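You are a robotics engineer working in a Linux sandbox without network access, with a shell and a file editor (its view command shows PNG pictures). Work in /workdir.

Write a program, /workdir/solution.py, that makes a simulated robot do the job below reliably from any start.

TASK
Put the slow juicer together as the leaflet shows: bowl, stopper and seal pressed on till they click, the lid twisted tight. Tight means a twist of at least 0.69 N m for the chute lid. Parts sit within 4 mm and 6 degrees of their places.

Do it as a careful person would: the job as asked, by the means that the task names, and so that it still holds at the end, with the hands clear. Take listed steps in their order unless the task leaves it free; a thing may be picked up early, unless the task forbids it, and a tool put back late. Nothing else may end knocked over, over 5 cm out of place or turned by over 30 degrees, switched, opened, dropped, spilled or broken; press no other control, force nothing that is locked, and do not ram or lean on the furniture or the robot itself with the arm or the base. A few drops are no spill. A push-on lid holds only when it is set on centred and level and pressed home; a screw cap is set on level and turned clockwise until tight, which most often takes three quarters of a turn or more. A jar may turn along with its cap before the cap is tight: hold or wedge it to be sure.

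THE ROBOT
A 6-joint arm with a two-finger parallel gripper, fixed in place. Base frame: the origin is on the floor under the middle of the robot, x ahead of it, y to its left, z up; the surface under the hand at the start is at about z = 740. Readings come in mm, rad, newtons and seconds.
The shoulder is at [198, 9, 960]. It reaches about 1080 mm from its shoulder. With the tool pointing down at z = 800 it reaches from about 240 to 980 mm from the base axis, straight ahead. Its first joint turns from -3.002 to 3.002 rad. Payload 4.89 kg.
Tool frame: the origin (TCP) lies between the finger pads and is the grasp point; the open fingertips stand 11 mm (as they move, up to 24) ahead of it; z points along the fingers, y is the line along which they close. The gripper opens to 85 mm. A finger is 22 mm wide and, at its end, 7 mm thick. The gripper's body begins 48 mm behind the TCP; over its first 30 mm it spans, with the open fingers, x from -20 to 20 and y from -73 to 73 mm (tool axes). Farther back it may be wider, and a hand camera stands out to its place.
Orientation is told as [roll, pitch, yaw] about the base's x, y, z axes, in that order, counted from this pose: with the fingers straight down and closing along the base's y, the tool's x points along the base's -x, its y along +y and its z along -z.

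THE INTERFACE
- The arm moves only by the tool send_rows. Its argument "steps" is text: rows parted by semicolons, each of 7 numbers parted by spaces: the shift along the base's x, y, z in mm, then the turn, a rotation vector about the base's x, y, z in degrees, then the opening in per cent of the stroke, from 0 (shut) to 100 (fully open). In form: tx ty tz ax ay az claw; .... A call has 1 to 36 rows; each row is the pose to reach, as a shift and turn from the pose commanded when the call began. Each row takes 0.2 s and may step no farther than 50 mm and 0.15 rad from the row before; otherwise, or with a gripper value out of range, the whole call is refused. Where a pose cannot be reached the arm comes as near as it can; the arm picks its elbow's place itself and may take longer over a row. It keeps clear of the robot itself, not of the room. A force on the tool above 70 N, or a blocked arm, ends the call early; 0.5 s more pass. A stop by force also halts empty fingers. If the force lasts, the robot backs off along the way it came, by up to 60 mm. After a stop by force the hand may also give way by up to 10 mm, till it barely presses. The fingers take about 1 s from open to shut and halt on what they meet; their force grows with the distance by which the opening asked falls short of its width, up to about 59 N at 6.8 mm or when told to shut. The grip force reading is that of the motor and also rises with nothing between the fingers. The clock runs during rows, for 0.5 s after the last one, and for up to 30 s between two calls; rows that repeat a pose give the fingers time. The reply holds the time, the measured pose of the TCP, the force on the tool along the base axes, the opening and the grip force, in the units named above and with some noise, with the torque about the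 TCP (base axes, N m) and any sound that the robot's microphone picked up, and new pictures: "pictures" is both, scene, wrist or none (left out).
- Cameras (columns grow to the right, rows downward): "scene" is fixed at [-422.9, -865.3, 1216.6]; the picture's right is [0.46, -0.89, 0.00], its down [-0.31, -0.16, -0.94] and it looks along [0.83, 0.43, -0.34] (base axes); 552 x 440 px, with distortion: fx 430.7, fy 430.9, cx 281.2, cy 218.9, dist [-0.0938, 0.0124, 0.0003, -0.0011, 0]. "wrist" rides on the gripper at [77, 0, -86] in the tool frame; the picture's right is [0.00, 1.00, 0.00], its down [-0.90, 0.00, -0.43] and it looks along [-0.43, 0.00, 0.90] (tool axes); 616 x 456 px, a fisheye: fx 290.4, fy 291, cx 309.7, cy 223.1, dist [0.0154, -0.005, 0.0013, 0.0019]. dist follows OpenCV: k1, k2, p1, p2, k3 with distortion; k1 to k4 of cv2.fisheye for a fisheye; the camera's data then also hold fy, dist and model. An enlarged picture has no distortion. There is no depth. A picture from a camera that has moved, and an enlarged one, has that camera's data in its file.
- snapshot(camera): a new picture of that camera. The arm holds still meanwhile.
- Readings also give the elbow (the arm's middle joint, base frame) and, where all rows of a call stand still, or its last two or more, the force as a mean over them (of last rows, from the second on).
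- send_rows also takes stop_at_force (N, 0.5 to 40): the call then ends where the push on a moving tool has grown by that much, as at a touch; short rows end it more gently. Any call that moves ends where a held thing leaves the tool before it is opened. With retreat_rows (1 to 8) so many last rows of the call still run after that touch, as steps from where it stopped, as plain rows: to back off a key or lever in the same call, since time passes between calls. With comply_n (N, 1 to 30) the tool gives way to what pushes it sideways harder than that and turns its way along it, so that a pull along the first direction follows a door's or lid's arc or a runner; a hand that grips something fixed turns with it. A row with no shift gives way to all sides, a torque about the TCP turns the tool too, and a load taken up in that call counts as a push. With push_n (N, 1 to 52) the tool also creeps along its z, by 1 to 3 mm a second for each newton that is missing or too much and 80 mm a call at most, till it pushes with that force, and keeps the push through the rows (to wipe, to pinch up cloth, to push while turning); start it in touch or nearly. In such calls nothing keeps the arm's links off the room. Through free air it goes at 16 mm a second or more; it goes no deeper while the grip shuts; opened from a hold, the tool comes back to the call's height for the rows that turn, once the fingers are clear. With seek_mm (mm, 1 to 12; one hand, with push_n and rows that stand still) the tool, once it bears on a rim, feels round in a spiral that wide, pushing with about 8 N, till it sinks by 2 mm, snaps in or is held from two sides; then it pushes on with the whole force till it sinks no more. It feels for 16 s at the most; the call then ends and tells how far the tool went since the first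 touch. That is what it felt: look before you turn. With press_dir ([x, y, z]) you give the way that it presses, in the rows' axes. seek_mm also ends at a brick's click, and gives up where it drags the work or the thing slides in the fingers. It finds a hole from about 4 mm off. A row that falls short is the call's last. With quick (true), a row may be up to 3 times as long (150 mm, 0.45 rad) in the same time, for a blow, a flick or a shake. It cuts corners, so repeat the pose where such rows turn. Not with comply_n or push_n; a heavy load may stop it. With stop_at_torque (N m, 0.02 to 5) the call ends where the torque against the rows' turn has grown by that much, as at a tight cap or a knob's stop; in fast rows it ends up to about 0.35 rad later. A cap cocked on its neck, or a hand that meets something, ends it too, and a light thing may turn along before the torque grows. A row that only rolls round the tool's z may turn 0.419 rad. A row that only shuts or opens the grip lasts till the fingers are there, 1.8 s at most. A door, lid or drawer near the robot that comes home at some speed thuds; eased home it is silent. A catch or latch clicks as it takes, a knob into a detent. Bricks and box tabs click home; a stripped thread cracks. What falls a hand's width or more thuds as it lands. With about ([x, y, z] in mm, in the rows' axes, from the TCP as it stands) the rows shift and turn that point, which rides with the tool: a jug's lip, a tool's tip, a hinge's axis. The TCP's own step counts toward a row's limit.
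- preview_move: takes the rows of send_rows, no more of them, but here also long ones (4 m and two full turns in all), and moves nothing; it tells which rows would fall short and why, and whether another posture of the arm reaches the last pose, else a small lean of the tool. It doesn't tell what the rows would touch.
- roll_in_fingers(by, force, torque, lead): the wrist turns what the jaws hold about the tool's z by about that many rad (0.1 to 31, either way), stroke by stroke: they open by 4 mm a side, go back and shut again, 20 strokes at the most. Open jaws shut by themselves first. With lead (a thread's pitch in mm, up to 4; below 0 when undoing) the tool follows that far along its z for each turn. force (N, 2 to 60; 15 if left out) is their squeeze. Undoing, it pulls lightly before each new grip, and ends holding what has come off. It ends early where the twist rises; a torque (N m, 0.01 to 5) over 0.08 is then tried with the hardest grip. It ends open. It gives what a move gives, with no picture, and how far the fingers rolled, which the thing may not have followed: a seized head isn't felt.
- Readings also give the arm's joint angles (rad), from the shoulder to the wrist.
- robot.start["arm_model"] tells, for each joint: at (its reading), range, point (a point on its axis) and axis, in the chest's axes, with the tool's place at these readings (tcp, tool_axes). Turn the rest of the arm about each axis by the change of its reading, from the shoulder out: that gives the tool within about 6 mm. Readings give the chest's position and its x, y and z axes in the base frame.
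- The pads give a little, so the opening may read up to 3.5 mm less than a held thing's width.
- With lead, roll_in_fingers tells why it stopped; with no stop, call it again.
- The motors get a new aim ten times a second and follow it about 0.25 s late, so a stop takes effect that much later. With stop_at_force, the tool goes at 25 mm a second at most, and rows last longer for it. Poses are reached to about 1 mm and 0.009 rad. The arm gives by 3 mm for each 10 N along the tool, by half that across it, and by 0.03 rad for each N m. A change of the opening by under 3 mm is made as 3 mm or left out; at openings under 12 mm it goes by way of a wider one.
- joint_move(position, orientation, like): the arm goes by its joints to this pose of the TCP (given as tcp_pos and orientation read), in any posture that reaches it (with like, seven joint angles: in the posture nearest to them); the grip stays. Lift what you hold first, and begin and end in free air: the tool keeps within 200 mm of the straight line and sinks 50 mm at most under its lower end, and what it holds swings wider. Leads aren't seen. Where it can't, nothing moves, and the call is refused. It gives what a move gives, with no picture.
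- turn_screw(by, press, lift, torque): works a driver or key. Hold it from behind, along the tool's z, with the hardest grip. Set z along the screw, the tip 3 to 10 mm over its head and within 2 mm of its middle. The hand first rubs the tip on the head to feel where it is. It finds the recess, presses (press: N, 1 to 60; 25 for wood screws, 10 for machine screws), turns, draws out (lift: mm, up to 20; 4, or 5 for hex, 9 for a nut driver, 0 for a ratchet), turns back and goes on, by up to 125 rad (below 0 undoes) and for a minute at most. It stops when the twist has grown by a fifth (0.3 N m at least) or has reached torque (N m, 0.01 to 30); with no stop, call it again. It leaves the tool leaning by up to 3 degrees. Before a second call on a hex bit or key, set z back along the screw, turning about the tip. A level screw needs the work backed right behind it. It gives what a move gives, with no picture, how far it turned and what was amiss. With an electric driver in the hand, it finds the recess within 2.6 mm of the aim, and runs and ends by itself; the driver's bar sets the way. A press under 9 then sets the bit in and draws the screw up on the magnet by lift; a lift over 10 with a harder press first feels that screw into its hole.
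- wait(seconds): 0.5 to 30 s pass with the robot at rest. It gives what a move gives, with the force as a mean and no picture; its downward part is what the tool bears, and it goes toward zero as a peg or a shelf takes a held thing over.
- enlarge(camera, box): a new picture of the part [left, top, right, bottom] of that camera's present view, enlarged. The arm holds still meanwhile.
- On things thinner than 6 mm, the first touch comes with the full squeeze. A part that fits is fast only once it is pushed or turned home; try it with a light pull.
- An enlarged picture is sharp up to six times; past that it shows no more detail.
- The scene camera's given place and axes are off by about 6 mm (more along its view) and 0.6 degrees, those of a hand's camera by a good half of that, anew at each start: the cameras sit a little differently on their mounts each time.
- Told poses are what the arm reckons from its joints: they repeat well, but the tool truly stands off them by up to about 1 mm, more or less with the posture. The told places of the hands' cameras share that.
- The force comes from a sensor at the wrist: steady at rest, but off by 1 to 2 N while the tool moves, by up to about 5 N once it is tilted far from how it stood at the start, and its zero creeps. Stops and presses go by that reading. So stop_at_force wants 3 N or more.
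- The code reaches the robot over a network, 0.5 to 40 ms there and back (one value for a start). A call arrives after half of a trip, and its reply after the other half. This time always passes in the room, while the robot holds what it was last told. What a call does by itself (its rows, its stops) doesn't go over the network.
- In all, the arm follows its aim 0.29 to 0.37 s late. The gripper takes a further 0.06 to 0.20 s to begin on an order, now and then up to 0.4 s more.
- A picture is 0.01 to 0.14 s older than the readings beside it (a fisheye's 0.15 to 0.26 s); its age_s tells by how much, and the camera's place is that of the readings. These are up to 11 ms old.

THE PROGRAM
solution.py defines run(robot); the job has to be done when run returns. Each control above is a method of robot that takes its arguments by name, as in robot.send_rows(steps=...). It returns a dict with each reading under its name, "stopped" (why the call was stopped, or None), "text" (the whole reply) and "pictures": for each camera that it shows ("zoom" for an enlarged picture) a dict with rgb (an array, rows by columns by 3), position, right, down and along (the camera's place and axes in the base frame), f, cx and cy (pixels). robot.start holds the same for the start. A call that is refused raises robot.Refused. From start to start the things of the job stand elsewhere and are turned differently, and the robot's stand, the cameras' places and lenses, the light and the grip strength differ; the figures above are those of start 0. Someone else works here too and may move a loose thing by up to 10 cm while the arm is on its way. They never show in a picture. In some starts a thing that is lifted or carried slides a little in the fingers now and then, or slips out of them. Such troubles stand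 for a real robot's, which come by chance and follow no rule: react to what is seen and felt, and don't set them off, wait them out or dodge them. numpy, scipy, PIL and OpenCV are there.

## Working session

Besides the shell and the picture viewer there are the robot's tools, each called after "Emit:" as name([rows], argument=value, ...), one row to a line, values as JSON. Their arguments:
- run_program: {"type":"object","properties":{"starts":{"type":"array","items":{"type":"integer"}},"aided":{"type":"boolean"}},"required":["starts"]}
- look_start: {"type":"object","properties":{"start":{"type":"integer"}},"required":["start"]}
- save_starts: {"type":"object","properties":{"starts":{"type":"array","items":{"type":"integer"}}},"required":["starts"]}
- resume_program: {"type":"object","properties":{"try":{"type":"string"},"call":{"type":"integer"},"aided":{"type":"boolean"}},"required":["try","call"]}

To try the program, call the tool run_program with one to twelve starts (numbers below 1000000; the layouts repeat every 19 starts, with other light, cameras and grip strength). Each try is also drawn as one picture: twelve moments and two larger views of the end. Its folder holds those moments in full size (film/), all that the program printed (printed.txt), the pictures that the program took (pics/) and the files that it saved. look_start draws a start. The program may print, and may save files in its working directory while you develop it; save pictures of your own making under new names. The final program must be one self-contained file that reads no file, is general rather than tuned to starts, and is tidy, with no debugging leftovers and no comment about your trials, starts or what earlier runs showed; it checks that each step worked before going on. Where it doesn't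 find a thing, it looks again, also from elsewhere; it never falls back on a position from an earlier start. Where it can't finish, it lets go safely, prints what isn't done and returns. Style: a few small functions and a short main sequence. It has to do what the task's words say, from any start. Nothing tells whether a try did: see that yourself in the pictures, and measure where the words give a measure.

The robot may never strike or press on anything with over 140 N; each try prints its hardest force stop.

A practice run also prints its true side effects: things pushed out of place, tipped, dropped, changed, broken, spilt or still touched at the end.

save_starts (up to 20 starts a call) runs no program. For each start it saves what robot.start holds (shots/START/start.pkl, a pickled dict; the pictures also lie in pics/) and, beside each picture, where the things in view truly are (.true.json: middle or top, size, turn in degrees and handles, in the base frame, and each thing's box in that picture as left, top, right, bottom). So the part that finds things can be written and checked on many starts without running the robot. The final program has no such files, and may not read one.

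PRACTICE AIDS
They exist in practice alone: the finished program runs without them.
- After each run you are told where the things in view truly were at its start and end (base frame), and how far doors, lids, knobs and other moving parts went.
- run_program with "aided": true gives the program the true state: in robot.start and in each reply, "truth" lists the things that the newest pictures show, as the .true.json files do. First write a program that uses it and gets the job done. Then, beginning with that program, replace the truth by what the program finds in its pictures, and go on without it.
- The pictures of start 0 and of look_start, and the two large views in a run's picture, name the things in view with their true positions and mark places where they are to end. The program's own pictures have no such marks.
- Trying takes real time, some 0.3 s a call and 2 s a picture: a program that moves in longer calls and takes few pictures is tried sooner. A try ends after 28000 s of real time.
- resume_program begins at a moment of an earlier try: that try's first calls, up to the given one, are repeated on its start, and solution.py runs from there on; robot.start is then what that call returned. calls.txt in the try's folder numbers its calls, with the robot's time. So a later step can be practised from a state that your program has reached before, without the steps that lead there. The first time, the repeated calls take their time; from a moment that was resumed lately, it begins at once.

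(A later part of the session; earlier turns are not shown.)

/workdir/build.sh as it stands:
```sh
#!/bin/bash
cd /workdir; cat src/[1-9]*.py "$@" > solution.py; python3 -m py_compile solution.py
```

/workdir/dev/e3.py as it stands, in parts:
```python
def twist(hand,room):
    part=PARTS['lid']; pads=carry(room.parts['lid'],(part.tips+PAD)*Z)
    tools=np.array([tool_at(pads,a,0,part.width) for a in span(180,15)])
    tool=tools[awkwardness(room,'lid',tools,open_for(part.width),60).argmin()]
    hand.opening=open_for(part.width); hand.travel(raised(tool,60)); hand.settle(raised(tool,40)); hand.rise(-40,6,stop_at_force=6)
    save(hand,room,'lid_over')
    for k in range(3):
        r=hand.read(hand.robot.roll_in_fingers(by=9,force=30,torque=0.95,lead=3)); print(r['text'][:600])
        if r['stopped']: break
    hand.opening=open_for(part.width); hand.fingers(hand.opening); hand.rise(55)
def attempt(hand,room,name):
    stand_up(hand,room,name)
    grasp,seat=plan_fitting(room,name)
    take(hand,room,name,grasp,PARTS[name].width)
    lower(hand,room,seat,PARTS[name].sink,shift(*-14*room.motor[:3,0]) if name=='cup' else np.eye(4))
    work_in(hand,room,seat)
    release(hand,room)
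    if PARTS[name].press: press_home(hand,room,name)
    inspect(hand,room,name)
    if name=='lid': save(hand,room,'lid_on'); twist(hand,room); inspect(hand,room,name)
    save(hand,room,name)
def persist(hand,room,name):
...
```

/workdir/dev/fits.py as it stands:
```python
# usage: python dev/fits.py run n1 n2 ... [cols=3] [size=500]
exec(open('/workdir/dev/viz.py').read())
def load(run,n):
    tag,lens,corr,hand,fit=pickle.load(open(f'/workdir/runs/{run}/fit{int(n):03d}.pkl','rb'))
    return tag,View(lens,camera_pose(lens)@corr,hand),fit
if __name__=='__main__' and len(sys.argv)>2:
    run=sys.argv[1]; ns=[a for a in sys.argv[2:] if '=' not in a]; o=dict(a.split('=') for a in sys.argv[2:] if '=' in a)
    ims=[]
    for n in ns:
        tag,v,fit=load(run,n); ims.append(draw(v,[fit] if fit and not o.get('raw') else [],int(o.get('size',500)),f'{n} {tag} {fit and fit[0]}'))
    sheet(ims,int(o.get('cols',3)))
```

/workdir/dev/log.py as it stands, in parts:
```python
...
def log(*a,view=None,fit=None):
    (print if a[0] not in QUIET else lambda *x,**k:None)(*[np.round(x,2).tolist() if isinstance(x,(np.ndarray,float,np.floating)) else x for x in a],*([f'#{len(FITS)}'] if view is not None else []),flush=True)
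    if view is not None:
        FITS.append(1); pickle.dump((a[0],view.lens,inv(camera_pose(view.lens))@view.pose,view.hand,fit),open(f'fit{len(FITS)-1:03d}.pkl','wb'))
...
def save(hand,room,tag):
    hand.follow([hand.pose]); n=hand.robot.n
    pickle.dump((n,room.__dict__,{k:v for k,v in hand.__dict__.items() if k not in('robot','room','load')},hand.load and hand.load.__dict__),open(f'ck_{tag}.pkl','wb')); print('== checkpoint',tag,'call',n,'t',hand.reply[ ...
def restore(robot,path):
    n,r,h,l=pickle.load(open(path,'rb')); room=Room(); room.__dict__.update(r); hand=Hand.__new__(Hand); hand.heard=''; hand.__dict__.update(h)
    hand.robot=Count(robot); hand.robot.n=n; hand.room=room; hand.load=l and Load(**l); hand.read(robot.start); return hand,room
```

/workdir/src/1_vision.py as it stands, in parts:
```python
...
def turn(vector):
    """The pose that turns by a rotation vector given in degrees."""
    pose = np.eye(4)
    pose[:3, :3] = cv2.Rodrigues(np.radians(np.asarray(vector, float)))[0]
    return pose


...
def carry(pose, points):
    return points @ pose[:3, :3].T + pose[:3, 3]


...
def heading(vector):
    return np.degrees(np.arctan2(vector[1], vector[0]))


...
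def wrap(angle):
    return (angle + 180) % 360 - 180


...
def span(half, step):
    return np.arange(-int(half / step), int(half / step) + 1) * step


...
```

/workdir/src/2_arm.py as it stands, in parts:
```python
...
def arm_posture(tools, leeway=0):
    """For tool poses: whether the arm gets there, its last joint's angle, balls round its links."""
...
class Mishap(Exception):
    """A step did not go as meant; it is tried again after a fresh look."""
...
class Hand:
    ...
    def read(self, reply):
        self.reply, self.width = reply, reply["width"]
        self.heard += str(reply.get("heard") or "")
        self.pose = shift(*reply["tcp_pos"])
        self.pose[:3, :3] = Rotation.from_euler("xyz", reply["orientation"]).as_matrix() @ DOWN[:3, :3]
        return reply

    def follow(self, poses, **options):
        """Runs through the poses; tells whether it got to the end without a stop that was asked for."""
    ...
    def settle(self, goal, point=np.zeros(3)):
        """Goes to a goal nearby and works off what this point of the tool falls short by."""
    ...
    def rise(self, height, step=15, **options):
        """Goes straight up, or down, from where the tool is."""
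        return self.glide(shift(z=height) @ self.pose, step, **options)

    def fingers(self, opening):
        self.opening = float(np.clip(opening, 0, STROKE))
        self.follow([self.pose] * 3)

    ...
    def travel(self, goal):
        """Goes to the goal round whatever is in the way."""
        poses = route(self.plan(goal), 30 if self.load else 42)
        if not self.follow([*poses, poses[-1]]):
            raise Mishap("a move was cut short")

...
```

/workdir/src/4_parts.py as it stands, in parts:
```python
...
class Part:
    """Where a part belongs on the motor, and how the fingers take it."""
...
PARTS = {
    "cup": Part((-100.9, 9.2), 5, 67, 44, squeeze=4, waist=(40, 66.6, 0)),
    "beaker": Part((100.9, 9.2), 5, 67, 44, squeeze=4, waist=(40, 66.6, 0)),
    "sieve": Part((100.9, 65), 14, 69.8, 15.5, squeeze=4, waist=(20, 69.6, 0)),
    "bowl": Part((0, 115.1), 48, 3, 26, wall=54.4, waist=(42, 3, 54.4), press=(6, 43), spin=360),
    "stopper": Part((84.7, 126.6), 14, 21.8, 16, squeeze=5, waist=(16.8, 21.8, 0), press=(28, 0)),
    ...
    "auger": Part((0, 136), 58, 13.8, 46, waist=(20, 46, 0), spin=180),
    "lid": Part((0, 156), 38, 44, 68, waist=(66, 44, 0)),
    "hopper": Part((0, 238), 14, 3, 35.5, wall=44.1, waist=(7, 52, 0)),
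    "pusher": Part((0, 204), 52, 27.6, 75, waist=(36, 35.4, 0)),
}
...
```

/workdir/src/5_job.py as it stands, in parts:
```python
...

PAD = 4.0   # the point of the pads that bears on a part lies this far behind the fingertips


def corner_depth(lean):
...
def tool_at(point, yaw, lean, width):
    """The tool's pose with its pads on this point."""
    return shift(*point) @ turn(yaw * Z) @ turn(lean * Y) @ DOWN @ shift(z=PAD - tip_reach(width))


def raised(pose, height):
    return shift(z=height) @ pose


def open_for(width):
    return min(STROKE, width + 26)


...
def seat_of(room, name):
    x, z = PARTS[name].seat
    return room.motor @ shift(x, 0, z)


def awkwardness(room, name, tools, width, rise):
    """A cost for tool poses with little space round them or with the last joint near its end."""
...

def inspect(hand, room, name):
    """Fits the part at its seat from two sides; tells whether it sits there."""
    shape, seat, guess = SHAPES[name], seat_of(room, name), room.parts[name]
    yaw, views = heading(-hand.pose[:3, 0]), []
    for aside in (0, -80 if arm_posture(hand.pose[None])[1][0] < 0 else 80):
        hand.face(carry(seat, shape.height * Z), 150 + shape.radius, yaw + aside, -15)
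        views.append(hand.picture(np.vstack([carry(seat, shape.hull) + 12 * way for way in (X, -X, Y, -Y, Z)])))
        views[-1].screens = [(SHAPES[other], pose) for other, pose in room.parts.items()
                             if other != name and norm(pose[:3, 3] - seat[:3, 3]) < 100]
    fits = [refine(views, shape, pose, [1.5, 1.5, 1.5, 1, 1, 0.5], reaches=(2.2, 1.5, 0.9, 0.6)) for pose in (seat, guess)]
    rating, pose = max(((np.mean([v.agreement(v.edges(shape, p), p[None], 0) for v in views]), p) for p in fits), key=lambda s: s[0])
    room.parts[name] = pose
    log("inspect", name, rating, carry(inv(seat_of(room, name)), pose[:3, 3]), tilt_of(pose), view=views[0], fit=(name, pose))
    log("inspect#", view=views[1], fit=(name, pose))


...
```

Emit:
resume_program(try="040_start0", call=333)

```text
start 0: the program ran to its end; ended at 676 s after 29 calls; force stops 0; side effects: none; picture: runs/041_start0/film.png
truly, at the start (base frame, mm): 
truly, at the end (base frame, mm): juice beaker middle [325.0, -579.0, 784.0], turned -5.0 degrees; pulp cup middle [466.0, -438.0, 784.0], turned -166.0 degrees; froth sieve middle [325.0, -580.0, 819.0], turned -155.0 degrees; wiper frame middle [397.0, -510.0, 892.0], turned -137.0 degrees; strainer basket middle [396.0, -510.0, 899.0], turned -134.0 degrees; auger middle [396.0, -509.0, 906.0], turned 52.0 degrees; hopper middle [540.0, -577.0, 762.0], turned -82.0 degrees; pusher middle [404.0, -681.0, 785.0], turned 146.0 degrees; juicer bowl middle [395.0, -510.0, 881.0], turned -135.0 degrees; spout stopper middle [336.0, -570.0, 881.0], turned -145.0 degrees; chute lid middle [396.0, -509.0, 949.0], turned 80.0 degrees; juicer motor middle [396.0, -509.0, 821.0], turned -135.0 degrees
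plan lid 0.15 [-0.0, -0.0, -44.95] [-0.0, -0.0, -74.95]
see lid 0.71 [0.08, -0.37, 0.0] 0.0 #0
see lid 0.62 [0.23, 0.17, 0.0] 0.0 #1
grip lid 43.5 56.9 [-0.5, -0.5, 0.1]
gauge lid 0.64 [-0.3, 0.42, -0.0] [-0.01, -0.21, 0.0] 43.5 #2
gauge lid 0.63 [0.07, 0.01, -0.03] [-0.01, 0.04, -0.0] 43.5 #3
gauge lid 0.55 [0.31, -0.07, -0.16] [0.04, 0.22, -0.0] 43.5 #4
lowered [0.05, -0.2, 4.3] [0.2, -0.5, 0.2] True
== checkpoint lid_touch call 352 t 656.9
gauge lid 0.57 [-0.68, -0.04, 0.23] [0.06, -0.49, 0.0] 43.5 #5
   ! 354 send_rows 663.5 stopped in row 3: it sank and bears again, or is held from two sides {'the tool went since the first touch': [0.0, 0.0, 0.0]}
felt [0.16, 0.36, 4.07] [1.7, 0.2, 1.1] [0.04, 0.03, 0.0]
== checkpoint lid_in call 355 t 664.4
inspect lid 0.62 [-0.43, 0.55, 4.06] 0.12 #6
inspect# #7
== checkpoint lid_on call 362 t 675.7
```

```bash
cd /workdir; cat > dev/e4.py <<'E'
def run(robot):
    hand,room=restore(robot,'/workdir/runs/041_start0/ck_lid_on.pkl')
    part=PARTS['lid']; pads=carry(room.motor,(160+part.tips+PAD)*Z)
    for stroke in range(3):
        tools=np.array([tool_at(pads,a,0,part.width) for a in span(180,5)])
        ok,roll,_=arm_posture(tools)
        nxt=arm_posture(tools@turn(5*Z))[1]; print(roll[:3],nxt[:3])
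        sgn=np.sign(wrap(nxt[0]-roll[0]))
        tool=tools[np.abs(roll+sgn*160).argmin()]
        hand.opening=open_for(part.width); hand.travel(raised(tool,60)); hand.settle(raised(tool,40)); hand.rise(-40,6,stop_at_force=6); hand.settle(tool)
        hand.fingers(0); log('grip',hand.width,hand.reply['finger_force'],hand.reply['contact_force'])
        if stroke==0: save(hand,room,'lid_grip')
        done=False
        for k in range(21):
            r=hand.read(hand.robot.send_rows(steps='; '.join(f'0 0 0 0 0 {-3*min(i,5)} 0' for i in range(1,7)),push_n=5,stop_at_torque=0.6))
            log('tw',k,arm_posture(hand.pose[None])[1][0],hand.pose[:3,3]-tool[:3,3],r['contact_force'],r['ft_torque'],r['stopped'])
            if r['stopped'] or abs(r['ft_torque'][2])>0.8: done=True; break
        hand.fingers(open_for(part.width)); hand.rise(55)
        if done: break
    inspect(hand,room,'lid')
QUIET={'resting#'}
E
./build.sh dev/log.py dev/e3.py dev/e4.py
```

```text
(no output)
```

Emit:
resume_program(try="041_start0", call=362)

```text
start 0: the program ran to its end; ended at 714 s after 20 calls; force stops 0; side effects: none; picture: runs/042_start0/film.png
truly, at the start (base frame, mm): 
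truly, at the end (base frame, mm): juice beaker middle [325.0, -579.0, 784.0], turned -5.0 degrees; pulp cup middle [466.0, -438.0, 784.0], turned -166.0 degrees; froth sieve middle [325.0, -580.0, 819.0], turned -155.0 degrees; wiper frame middle [397.0, -510.0, 892.0], turned -137.0 degrees; strainer basket middle [396.0, -510.0, 899.0], turned -134.0 degrees; auger middle [396.0, -509.0, 906.0], turned 52.0 degrees; hopper middle [540.0, -577.0, 762.0], turned -82.0 degrees; pusher middle [404.0, -681.0, 785.0], turned 146.0 degrees; juicer bowl middle [395.0, -510.0, 881.0], turned -135.0 degrees; spout stopper middle [336.0, -570.0, 881.0], turned -145.0 degrees; chute lid middle [396.0, -509.0, 946.0], turned -10.0 degrees; juicer motor middle [396.0, -509.0, 821.0], turned -135.0 degrees
[110.78115477 105.78115477 100.78115477] [115.78115477 110.78115477 105.78115477]
grip 43.1 56.7 [-0.1, -0.8, 0.0]
== checkpoint lid_grip call 368 t 688.4
tw 0 -144.18 [0.04, -0.49, -0.4] [-0.3, 0.0, 6.2] [0.21, 0.01, 0.08] None
tw 1 -129.16 [0.04, -0.39, -0.9] [0.0, 0.2, 4.1] [0.14, 0.05, 0.09] None
tw 2 -114.18 [-0.16, -0.49, -1.5] [-0.4, -0.1, 4.2] [0.19, -0.03, 0.09] None
tw 3 -99.07 [-0.16, -0.49, -2.0] [-0.5, 0.2, 4.0] [0.14, -0.05, 0.09] None
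tw 4 -84.74 [-0.16, -0.39, -2.4] [-0.4, -0.1, 4.5] [0.17, 0.01, 0.45] None
tw 5 -70.24 [-0.06, -0.39, -2.9] [-0.6, 0.5, 6.9] [0.13, 0.01, 0.74] None
tw 6 -55.33 [0.64, -0.39, -3.3] [0.8, -3.2, 4.2] [0.19, -0.03, 0.77] None
   ! 376 send_rows 704.0 stopped in row 6: the torque grew by the amount asked 
tw 7 -41.65 [0.74, -0.59, -3.6] [0.6, -1.3, 0.5] [0.09, 0.03, -0.1] stopped in row 6: the torque grew by the amount asked; the commanded pose is now the measured one
inspect lid 0.7 [-0.05, 0.19, 1.2] 0.08 #0
inspect# #1
```

```bash
cd /workdir; for f in runs/*/printed.txt; do grep -H "^grip \(bowl\|lid\|frame\|basket\|auger\)" $f | head -3; done | cut -c1-100 | tail -40; cat runs/042_start0/calls.txt | tail -15 | cut -c1-260; python dev/fits.py 041_start0 0 1 6 7 size=700 cols=2 raw=1
```

```text
runs/013_start2/printed.txt:grip bowl 4.1 52.8 [0.5, -0.6, 0.5]
runs/018_start2/printed.txt:grip bowl 4.1 52.4 [0.6, -0.6, 0.2]
runs/022_start2/printed.txt:grip frame 6.5 54.5 [0.0, -0.8, -0.6]
runs/024_start2/printed.txt:grip frame 6.5 54.0 [0.5, -0.9, 1.0]
runs/024_start2/printed.txt:grip frame 5.3 52.5 [0.1, -0.1, 0.6]
runs/024_start2/printed.txt:grip frame 6.5 54.1 [0.6, -0.7, 0.5]
runs/025_start2/printed.txt:grip bowl 4.1 52.6 [-0.2, -0.2, 0.6]
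runs/026_start2/printed.txt:grip bowl 4.1 52.0 [0.1, 0.6, -0.4]
runs/026_start2/printed.txt:grip bowl 4.1 52.6 [0.0, 0.0, -0.7]
runs/026_start2/printed.txt:grip bowl 3.6 52.0 [0.6, 0.0, 0.3]
runs/028_start4/printed.txt:grip bowl 4.0 36.7 [-0.6, 0.2, 0.0]
runs/032_start4/printed.txt:grip frame 4.8 36.4 [-0.3, 0.0, 0.7]
runs/032_start4/printed.txt:grip basket 4.4 36.9 [-0.1, 0.6, -0.2]
runs/032_start4/printed.txt:grip auger 14.0 27.9 [0.1, 0.7, 0.4]
runs/033_start4/printed.txt:grip auger 14.0 27.8 [-0.2, 0.2, 0.0]
runs/034_start4/printed.txt:grip lid 42.8 30.9 [0.7, -1.0, 1.0]
runs/039_start0/printed.txt:grip frame 6.5 57.1 [0.1, -1.0, 0.9]
runs/039_start0/printed.txt:grip basket 4.0 55.0 [-0.1, -0.4, 0.3]
runs/039_start0/printed.txt:grip auger 14.1 39.6 [-0.2, -0.7, -0.1]
runs/040_start0/printed.txt:grip auger 14.1 39.9 [-0.3, -0.7, -0.2]
runs/041_start0/printed.txt:grip lid 43.5 56.9 [-0.5, -0.5, 0.1]
368 688.4 s send_rows
369 690.2 s send_rows
370 692.1 s send_rows
371 693.9 s send_rows
372 695.8 s send_rows
373 697.6 s send_rows
374 699.9 s send_rows
375 702.1 s send_rows
376 704.0 s send_rows
377 705.9 s send_rows
378 707.9 s send_rows
379 709.5 s send_rows
380 709.6 s enlarge
381 714.0 s send_rows
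382 714.0 s enlarge
```

View /workdir/pics/g.png

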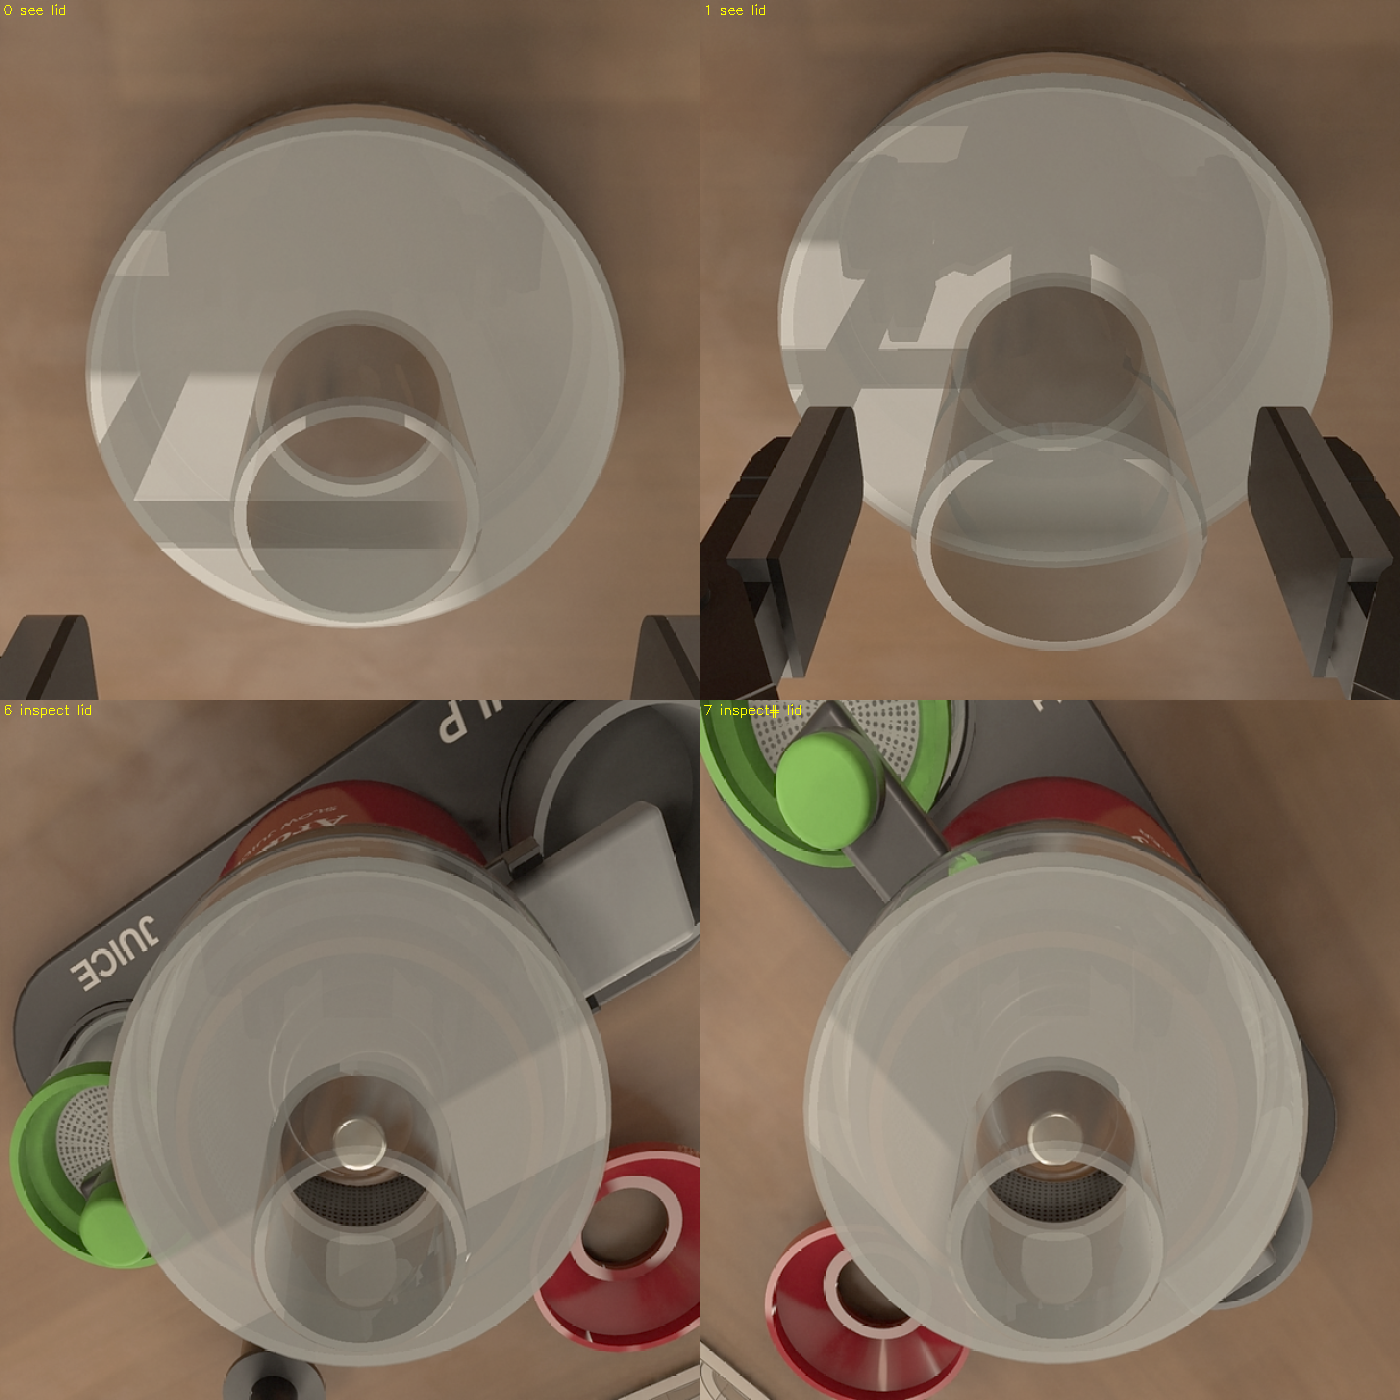

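```bash
cd /workdir; cat > dev/e4.py <<'E'
def run(robot):
    hand,room=restore(robot,'/workdir/runs/042_start0/ck_lid_grip.pkl')
    z0=hand.pose[:3,3].copy()
    def step(a,n,**o):
        r=hand.read(hand.robot.send_rows(steps='; '.join(f'0 0 0 0 0 {-a*min(i,n)/n} 0' for i in range(1,n+4)),pictures='scene',**o))
        t=[t for t in r['truth'] if 'lid' in t['name'] or 'bowl' in t['name']] if isinstance(r['truth'],list) else r['truth']
        log('tw',arm_posture(hand.pose[None])[1][0],hand.pose[:3,3]-z0,r['contact_force'],r['ft_torque'],r['width'],r['finger_force'],[(x['yaw'],x['centre'][2]) for x in t]); return t
    print(step(55,11,push_n=5))
    for k in range(16): t=step(5,2,push_n=5)
    print(t)
    hand.fingers(70); hand.rise(55); r=robot.snapshot(camera='scene'); print([t for t in r['truth'] if 'lid' in t['name']])
QUIET={'resting#'}
E
./build.sh dev/log.py dev/e3.py dev/e4.py
```

```text
(no output)
```

Emit:
resume_program(try="042_start0", call=368, aided=true)

```text
start 0: the program ran to its end; ended at 723 s after 20 calls; force stops 0; side effects: none; picture: runs/043_start0/film.png
truly, at the start (base frame, mm): 
truly, at the end (base frame, mm): juice beaker middle [325.0, -579.0, 784.0], turned -5.0 degrees; pulp cup middle [466.0, -438.0, 784.0], turned -166.0 degrees; froth sieve middle [325.0, -580.0, 819.0], turned -155.0 degrees; wiper frame middle [397.0, -510.0, 892.0], turned -137.0 degrees; strainer basket middle [396.0, -510.0, 899.0], turned -134.0 degrees; auger middle [396.0, -509.0, 906.0], turned 52.0 degrees; hopper middle [540.0, -577.0, 762.0], turned -82.0 degrees; pusher middle [404.0, -681.0, 785.0], turned 146.0 degrees; juicer bowl middle [395.0, -510.0, 881.0], turned -135.0 degrees; spout stopper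 middle [336.0, -570.0, 881.0], turned -145.0 degrees; chute lid middle [396.0, -509.0, 946.0], turned -10.0 degrees; juicer motor middle [396.0, -509.0, 821.0], turned -135.0 degrees; leaflet middle [565.0, -819.0, 873.0], turned -135.0 degrees
, 4.8] [0.11, 0.03, 0.08] 43.1 56.4 [(-135.0, 881.0), (25.0, 947.0)]
[{'name': 'juicer bowl', 'centre': [395.0, -510.0, 881.0], 'size': [196.0, 112.0, 52.0], 'yaw': -135.0, 'tilt': 0, 'foot_top_z': [855.0, 907.0]}, {'name': 'chute lid', 'centre': [396.0, -509.0, 947.0], 'size': [120.0, 120.0, 98.0], 'yaw': 25.0, 'tilt': 0, 'foot_top_z': [898.0, 996.0]}]
tw -99.2 [0.0, 0.3, -2.0] [-0.6, 0.0, 4.7] [0.15, -0.03, 0.1] 43.1 56.7 [(-135.0, 881.0), (21.0, 947.0)]
tw -94.02 [0.0, 0.3, -2.2] [-0.3, 0.4, 6.6] [0.2, 0.01, 0.17] 43.1 56.6 [(-135.0, 881.0), (15.0, 947.0)]
tw -89.37 [0.0, 0.4, -2.4] [-0.2, 0.1, 4.5] [0.14, 0.02, 0.31] 43.1 56.5 [(-135.0, 881.0), (11.0, 947.0)]
tw -84.62 [0.0, 0.3, -2.4] [-0.8, 1.1, 6.9] [0.08, -0.02, 0.46] 43.1 56.1 [(-135.0, 881.0), (6.0, 947.0)]
tw -79.86 [0.0, 0.3, -2.6] [-0.3, 0.4, 6.7] [0.18, 0.06, 0.58] 43.1 57.3 [(-135.0, 881.0), (1.0, 947.0)]
tw -75.23 [0.0, 0.3, -2.7] [-0.7, -0.1, 4.7] [0.15, -0.02, 0.72] 43.1 57.1 [(-135.0, 881.0), (-3.0, 946.0)]
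tw -70.42 [0.0, 0.3, -2.9] [-0.5, -0.1, 4.9] [0.16, 0.01, 0.75] 43.1 56.8 [(-135.0, 881.0), (-8.0, 946.0)]
tw -66.12 [0.2, 0.2, -3.2] [-1.2, -0.2, 4.9] [0.15, -0.05, 1.25] 43.5 58.2 [(-135.0, 881.0), (-10.0, 946.0)]
tw -60.59 [0.6, 0.1, -3.4] [0.7, -3.2, 4.3] [0.17, -0.05, 1.02] 44.1 58.9 [(-135.0, 881.0), (-10.0, 946.0)]
tw -55.24 [0.6, 0.0, -3.6] [1.0, -3.0, 4.3] [0.18, -0.02, 0.77] 44.1 58.8 [(-135.0, 881.0), (-10.0, 946.0)]
tw -50.07 [0.5, 0.0, -3.7] [0.9, -3.3, 4.2] [0.24, -0.04, 0.52] 43.1 56.9 [(-135.0, 881.0), (-10.0, 946.0)]
tw -45.39 [0.4, 0.0, -3.8] [0.6, -2.5, 6.4] [0.18, 0.0, 0.6] 42.8 53.3 [(-135.0, 881.0), (-10.0, 946.0)]
tw -41.57 [1.3, -0.5, -3.9] [2.5, -1.9, 5.9] [0.02, -0.11, 1.39] 42.8 54.8 [(-135.0, 881.0), (-10.0, 946.0)]
tw -36.05 [0.2, 0.0, -3.8] [0.4, -2.9, 4.3] [0.15, -0.03, 1.23] 43.5 58.9 [(-135.0, 881.0), (-10.0, 946.0)]
tw -30.79 [-0.1, 0.2, -4.0] [-0.8, 0.1, 4.6] [0.13, 0.05, 1.01] 44.1 59.2 [(-135.0, 881.0), (-10.0, 946.0)]
tw -25.51 [0.0, 0.1, -4.1] [0.2, -2.1, 6.0] [0.12, -0.05, 0.76] 44.1 58.7 [(-135.0, 881.0), (-10.0, 946.0)]
[{'name': 'juicer bowl', 'centre': [395.0, -510.0, 881.0], 'size': [196.0, 112.0, 52.0], 'yaw': -135.0, 'tilt': 0, 'foot_top_z': [855.0, 907.0]}, {'name': 'chute lid', 'centre': [396.0, -509.0, 946.0], 'size': [120.0, 120.0, 98.0], 'yaw': -10.0, 'tilt': 0, 'foot_top_z': [897.0, 995.0]}]
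[{'name': 'chute lid', 'centre': [396.0, -509.0, 946.0], 'size': [120.0, 120.0, 98.0], 'yaw': -10.0, 'tilt': 0, 'foot_top_z': [897.0, 995.0]}]
```

```bash
cd /workdir; cat > solution.py <<'E'
def run(robot):
    r=robot.send_rows(steps='0 0 0 0 0 0 0; 0 0 0 0 0 0 0; 0 0 0 0 0 0 0'); print('F',r['finger_force'],r['width'])
E
```

```text
(no output)
```

Emit:
run_program(starts=[0,2,4])

```text
start 0: the program ran to its end; ended at 2 s after 1 calls; force stops 0; side effects: none; picture: runs/044_start0/film.png
truly, at the start (base frame, mm): 
truly, at the end (base frame, mm): 
F 44.4 0.0

start 2: the program ran to its end; ended at 2 s after 1 calls; force stops 0; side effects: none; picture: runs/044_start2/film.png
truly, at the start (base frame, mm): juice beaker middle [171.0, -641.0, 775.0], turned 93.0 degrees; pulp cup middle [539.0, -252.0, 775.0], turned -158.0 degrees; froth sieve middle [266.0, -562.0, 754.0], turned -54.0 degrees; wiper frame middle [268.0, -738.0, 770.0], turned -13.0 degrees; strainer basket middle [437.0, -795.0, 776.0], turned -38.0 degrees; auger middle [476.0, -358.0, 770.0], turned -97.0 degrees; hopper middle [659.0, -614.0, 762.0], turned 95.0 degrees; pusher middle [580.0, -710.0, 785.0], turned 63.0 degrees; juicer bowl middle [703.0, -339.0, 766.0], turned -59.0 degrees; spout stopper middle [317.0, -442.0, 754.0], turned 47.0 degrees; shaft seal middle [393.0, -411.0, 747.0], turned -3.0 degrees; chute lid middle [891.0, -522.0, 789.0], turned -10.0 degrees; juicer motor middle [502.0, -544.0, 821.0], turned -135.0 degrees
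truly, at the end (base frame, mm): juice beaker middle [171.0, -641.0, 775.0], turned 93.0 degrees; pulp cup middle [539.0, -252.0, 775.0], turned -158.0 degrees; froth sieve middle [266.0, -562.0, 754.0], turned -54.0 degrees; wiper frame middle [268.0, -738.0, 770.0], turned -13.0 degrees; strainer basket middle [437.0, -795.0, 776.0], turned -38.0 degrees; auger middle [476.0, -358.0, 770.0], turned -97.0 degrees; hopper middle [659.0, -614.0, 762.0], turned 95.0 degrees; pusher middle [580.0, -710.0, 785.0], turned 63.0 degrees; juicer bowl middle [703.0, -339.0, 766.0], turned -59.0 degrees; spout stopper middle [317.0, -442.0, 754.0], turned 47.0 degrees; shaft seal middle [393.0, -411.0, 747.0], turned -3.0 degrees; chute lid middle [891.0, -522.0, 789.0], turned -10.0 degrees; juicer motor middle [502.0, -544.0, 821.0], turned -135.0 degrees
F 41.7 0.0

start 4: the program ran to its end; ended at 2 s after 1 calls; force stops 0; side effects: none; picture: runs/044_start4/film.png
truly, at the start (base frame, mm): juice beaker middle [271.0, -563.0, 775.0], turned -120.0 degrees; pulp cup middle [646.0, -120.0, 775.0], turned -19.0 degrees; froth sieve middle [384.0, -466.0, 754.0], turned -138.0 degrees; wiper frame middle [409.0, -635.0, 770.0], turned -130.0 degrees; strainer basket middle [481.0, -760.0, 776.0], turned -11.0 degrees; auger middle [536.0, -295.0, 770.0], turned -58.0 degrees; hopper middle [704.0, -566.0, 762.0], turned 77.0 degrees; pusher middle [595.0, -656.0, 785.0], turned -159.0 degrees; juicer bowl middle [726.0, -289.0, 766.0], turned 141.0 degrees; spout stopper middle [420.0, -386.0, 754.0], turned 17.0 degrees; shaft seal middle [332.0, -394.0, 747.0], turned -153.0 degrees; chute lid middle [935.0, -543.0, 789.0], turned 78.0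 degrees
truly, at the end (base frame, mm): juice beaker middle [271.0, -563.0, 775.0], turned -120.0 degrees; pulp cup middle [646.0, -120.0, 775.0], turned -19.0 degrees; froth sieve middle [384.0, -466.0, 754.0], turned -138.0 degrees; wiper frame middle [409.0, -635.0, 770.0], turned -130.0 degrees; strainer basket middle [481.0, -760.0, 776.0], turned -11.0 degrees; auger middle [536.0, -295.0, 770.0], turned -58.0 degrees; hopper middle [704.0, -566.0, 762.0], turned 77.0 degrees; pusher middle [595.0, -656.0, 785.0], turned -159.0 degrees; juicer bowl middle [726.0, -289.0, 766.0], turned 141.0 degrees; spout stopper middle [420.0, -386.0, 754.0], turned 17.0 degrees; shaft seal middle [332.0, -394.0, 747.0], turned -153.0 degrees; chute lid middle [935.0, -543.0, 789.0], turned 78.0 degrees
F 31.2 0.0
```

Emit:
run_program(starts=[1,10,11,13,14,16,19,20,29,30,32,33])

```text
start 1: the program ran to its end; ended at 2 s after 1 calls; force stops 0; side effects: none; picture: runs/045_start1/film.png
truly, at the start (base frame, mm): 
truly, at the end (base frame, mm): 
F 36.5 0.0

start 10: the program ran to its end; ended at 2 s after 1 calls; force stops 0; side effects: none; picture: runs/045_start10/film.png
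truly, at the start (base frame, mm): 
truly, at the end (base frame, mm): 
F 28.2 0.0

start 11: the program ran to its end; ended at 2 s after 1 calls; force stops 0; side effects: none; picture: runs/045_start11/film.png
truly, at the start (base frame, mm): 
truly, at the end (base frame, mm): 
F 43.2 0.0

start 13: the program ran to its end; ended at 2 s after 1 calls; force stops 0; side effects: none; picture: runs/045_start13/film.png
truly, at the start (base frame, mm): 
truly, at the end (base frame, mm): 
F 31.5 0.0

start 14: the program ran to its end; ended at 2 s after 1 calls; force stops 0; side effects: none; picture: runs/045_start14/film.png
truly, at the start (base frame, mm): 
truly, at the end (base frame, mm): 
F 34.4 0.0

start 16: the program ran to its end; ended at 2 s after 1 calls; force stops 0; side effects: none; picture: runs/045_start16/film.png
truly, at the start (base frame, mm): 
truly, at the end (base frame, mm): 
F 52.7 0.0

start 19: the program ran to its end; ended at 2 s after 1 calls; force stops 0; side effects: none; picture: runs/045_start19/film.png
truly, at the start (base frame, mm): 
truly, at the end (base frame, mm): 
F 34.8 0.0

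start 20: the program ran to its end; ended at 2 s after 1 calls; force stops 0; side effects: none; picture: runs/045_start20/film.png
truly, at the start (base frame, mm): 
truly, at the end (base frame, mm): 
F 36.0 0.0

start 29: the program ran to its end; ended at 3 s after 1 calls; force stops 0; side effects: none; picture: runs/045_start29/film.png
truly, at the start (base frame, mm): 
truly, at the end (base frame, mm): 
F 47.3 0.0

start 30: the program ran to its end; ended at 2 s after 1 calls; force stops 0; side effects: none; picture: runs/045_start30/film.png
truly, at the start (base frame, mm): 
truly, at the end (base frame, mm): 
F 42.5 0.0

start 32: the program ran to its end; ended at 3 s after 1 calls; force stops 0; side effects: none; picture: runs/045_start32/film.png
truly, at the start (base frame, mm): 
truly, at the end (base frame, mm): 
F 29.9 0.0

start 33: the program ran to its end; ended at 2 s after 1 calls; force stops 0; side effects: none; picture: runs/045_start33/film.png
truly, at the start (base frame, mm): 
truly, at the end (base frame, mm): 
F 31.0 0.0
```

```bash
cd /workdir; cat > dev/e4.py <<'E'
def run(robot):
    hand,room=restore(robot,'/workdir/runs/041_start0/ck_lid_on.pkl')
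    for w in (85,70,58,48):
        tool=tool_at(carry(room.motor,(160.2+44+PAD)*Z),heading(-hand.pose[:3,0]),0,w)
        hand.opening=w; hand.travel(raised(tool,70)); hand.settle(raised(tool,60)); hand.rise(-64,4,stop_at_force=6)
        log('w',w,hand.width,hand.pose[:3,3]-tool[:3,3],hand.reply['contact_force']); robot.snapshot(camera='wrist')
        hand.rise(65)
QUIET={'resting#'}
E
./build.sh dev/log.py dev/e3.py dev/e4.py
```

```text
(no output)
```

Emit:
resume_program(try="041_start0", call=362)

```text
start 0: the program ran to its end; ended at 720 s after 25 calls; force stops 0; side effects: none; picture: runs/046_start0/film.png
truly, at the start (base frame, mm): 
truly, at the end (base frame, mm): juice beaker middle [325.0, -579.0, 784.0], turned -5.0 degrees; pulp cup middle [466.0, -438.0, 784.0], turned -166.0 degrees; froth sieve middle [325.0, -580.0, 819.0], turned -155.0 degrees; wiper frame middle [397.0, -510.0, 892.0], turned -137.0 degrees; strainer basket middle [396.0, -510.0, 899.0], turned -134.0 degrees; auger middle [396.0, -509.0, 906.0], turned 52.0 degrees; hopper middle [540.0, -577.0, 762.0], turned -82.0 degrees; pusher middle [404.0, -681.0, 785.0], turned 146.0 degrees; juicer bowl middle [395.0, -510.0, 881.0], turned -135.0 degrees; spout stopper middle [336.0, -570.0, 881.0], turned -145.0 degrees; chute lid middle [396.0, -509.0, 949.0], turned 80.0 degrees; juicer motor middle [396.0, -509.0, 821.0], turned -135.0 degrees; leaflet middle [565.0, -819.0, 873.0], turned -135.0 degrees
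w 85 84.7 [0.24, -0.59, 1.4] [-0.6, -0.5, 1.0]
w 70 69.9 [0.24, -0.39, 1.51] [-0.4, -0.1, 1.0]
w 58 58.0 [0.04, -0.29, 1.7] [0.3, -0.8, 0.5]
w 48 48.1 [-0.26, 0.11, 1.7] [-0.1, -1.0, 0.6]
```

```bash
cd /workdir; python3 - <<'E'
p='src/4_parts.py'; s=open(p).read()
s=s.replace('Part((0, 156), 38','Part((0, 158.5), 36').replace('Part((0, 238), 14','Part((0, 241), 14').replace('Part((0, 204), 52','Part((0, 207), 52')
open(p,'w').write(s)
p='src/5_job.py'; s=open(p).read()
s=s.replace('''def inspect(hand''','''def twist_tight(hand, room):
    """Grips the lid's chute, fingertips bearing on its top, and turns it clockwise to its stop."""
    width = PARTS["lid"].width
    top = carry(seat_of(room, "lid"), (47 + PAD) * Z)
    tools = np.array([tool_at(top, yaw, 0, width) for yaw in span(180, 10)])
    strokes = [awkwardness(room, "lid", tools @ turn(a * Z), width + 14, 60) for a in (0, 75, 150)]
    tool = tools[(np.sum(strokes, axis=0) + 1000 * (arm_posture(tools)[1] > 0)).argmin()]
    hand.opening = width + 14
    hand.travel(raised(tool, 65))
    hand.settle(raised(tool, 65))
    if not hand.rise(-62, 6, stop_at_force=6):
        raise Mishap("the fingers met something over the lid")
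    hand.settle(raised(tool, 1))
    rest, twist, turned = hand.reply["ft_torque"][2], 0, 0
    hand.fingers(0)
    while twist < TIGHT and turned < 150:
        step = np.clip((0.7 - twist) / 0.045, 1.5, 12)
        poses = [hand.pose @ turn(step * share * Z) for share in (0.4, 0.8, 1, 1)]
        hand.follow(poses, push_n=np.clip(40 * twist, 5, 25))
        twist, turned = hand.reply["ft_torque"][2] - rest, turned + step
        log("twist", turned, twist, hand.pose[:3, 3] - tool[:3, 3], hand.reply["contact_force"], hand.width)
    hand.follow([hand.pose @ turn(-1.5 * Z)] * 3, push_n=2)
    hand.fingers(width + 14)
    hand.rise(65)
    if twist < TIGHT:
        raise Mishap("the lid does not come tight")


def inspect(hand''')
s=s.replace('''PAD = 4.0   # the point of the pads that bears on a part lies this far behind the fingertips
''','''PAD = 4.0       # the point of the pads that bears on a part lies this far behind the fingertips
TIGHT = 1.0     # N m; the lid is turned till it takes this twist, well over the 0.69 asked
''')
open(p,'w').write(s)
p='dev/e3.py'; s=open(p).read()
s=s[s.index('def attempt'):].replace('twist(hand,room)','twist_tight(hand,room)')
open(p,'w').write(s)
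E
cat > dev/e4.py <<'E'
def run(robot):
    hand,room=restore(robot,'/workdir/runs/041_start0/ck_lid_on.pkl')
    twist_tight(hand,room); inspect(hand,room,'lid'); save(hand,room,'lid')
    for name in ('hopper','pusher'): persist(hand,room,name)
QUIET={'resting#'}
E
./build.sh dev/log.py dev/e3.py dev/e4.py
```

```text
(no output)
```

Emit:
resume_program(try="041_start0", call=362)

```text
start 0: the program ran to its end; ended at 809 s after 80 calls; force stops 0; side effects: none; picture: runs/047_start0/film.png
truly, at the start (base frame, mm): 
truly, at the end (base frame, mm): juice beaker middle [325.0, -579.0, 784.0], turned -5.0 degrees; pulp cup middle [466.0, -438.0, 784.0], turned -166.0 degrees; froth sieve middle [325.0, -580.0, 819.0], turned -155.0 degrees; wiper frame middle [397.0, -510.0, 892.0], turned -137.0 degrees; strainer basket middle [396.0, -510.0, 899.0], turned -134.0 degrees; auger middle [396.0, -509.0, 906.0], turned 52.0 degrees; hopper middle [397.0, -509.0, 1005.0], turned -172.0 degrees; pusher middle [396.0, -510.0, 994.0], turned 41.0 degrees; juicer bowl middle [395.0, -510.0, 881.0], turned -135.0 degrees; spout stopper middle [336.0, -570.0, 881.0], turned -145.0 degrees; chute lid middle [396.0, -509.0, 946.0], turned -10.0 degrees; juicer motor middle [396.0, -509.0, 821.0], turned -135.0 degrees
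twist 12.0 0.1 [0.14, -0.59, 0.9] [1.6, -3.3, 4.0] 43.1
twist 24.0 0.09 [-0.26, -0.59, 0.6] [1.5, -3.6, 3.8] 43.1
twist 36.0 0.09 [-0.26, -0.59, 0.2] [1.0, -2.6, 5.8] 43.1
twist 48.0 0.09 [-0.46, -0.69, -0.3] [1.3, -2.8, 6.2] 43.1
twist 60.0 0.09 [-0.46, -0.69, -0.7] [0.6, -2.9, 6.1] 43.1
twist 72.0 0.32 [-0.16, -0.49, -1.1] [0.5, -1.7, 6.3] 43.1
twist 80.44 0.21 [-0.16, -0.19, -1.4] [-0.5, 1.4, 12.9] 42.8
twist 91.33 0.75 [-0.16, 0.31, -1.4] [0.2, -0.6, 6.6] 42.4
twist 92.83 0.7 [-0.16, 0.11, -1.7] [-1.8, 3.3, 26.0] 42.4
twist 94.33 0.76 [-0.16, 0.21, -1.7] [-0.8, 2.3, 24.0] 42.4
twist 95.83 0.75 [-0.16, 0.21, -1.8] [-1.1, 2.7, 26.2] 42.4
twist 97.33 1.04 [-0.06, 0.11, -1.9] [-1.7, 3.1, 23.8] 42.4
inspect lid 0.67 [-0.32, 0.19, -1.51] 0.1 #0
inspect# #1
== checkpoint lid call 390 t 718.9
plan hopper 1.95 [0.0, -0.0, 15.05] [-0.0, -0.0, -74.95]
see hopper 0.9 [-0.39, -1.26, 0.0] 0.0 #2
see hopper 0.83 [-0.12, -0.27, 0.0] 0.0 #3
grip hopper 3.6 54.5 [0.2, -0.9, 0.3]
gauge hopper 0.82 [0.11, 0.13, 0.0] [0.02, -0.1, -0.0] 3.6 #4
gauge hopper 0.77 [0.03, 0.0, 0.09] [0.03, 0.05, 0.03] 3.6 #5
gauge hopper 0.8 [0.01, -0.13, 0.16] [0.24, 0.03, 0.03] 3.6 #6
lowered [-0.12, -0.06, 1.97] [-0.3, -0.7, 0.5] True
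inspect hopper 0.9 [-0.05, 0.88, 1.66] 0.49 #7
inspect# #8
== checkpoint hopper call 416 t 762.5
plan pusher 9.2 [4.01, -6.92, 30.05] [-7.73, -2.08, -74.95]
see pusher 0.63 [-0.49, -1.26, 0.0] 0.0 #9
see pusher 0.66 [-0.13, -0.34, 0.0] 0.0 #10
grip pusher 27.6 56.9 [-0.6, -1.0, 0.3]
gauge pusher 0.66 [0.12, 1.04, -0.02] [-0.15, -0.09, 0.02] 27.6 #11
gauge pusher 0.71 [-0.43, 0.27, -0.08] [-0.26, -0.41, 0.03] 27.6 #12
gauge pusher 0.58 [0.07, -0.24, -0.78] [0.2, -0.23, -0.0] 27.6 #13
lowered [-0.74, -0.02, 3.07] [0.3, -0.5, 0.5] True
gauge pusher 0.33 [0.95, 0.1, 0.31] [-0.06, 0.97, 0.01] 27.6 #14
inspect pusher 0.7 [0.12, 1.81, 1.6] 0.58 #15
inspect# #16
== checkpoint pusher call 442 t 808.8
```

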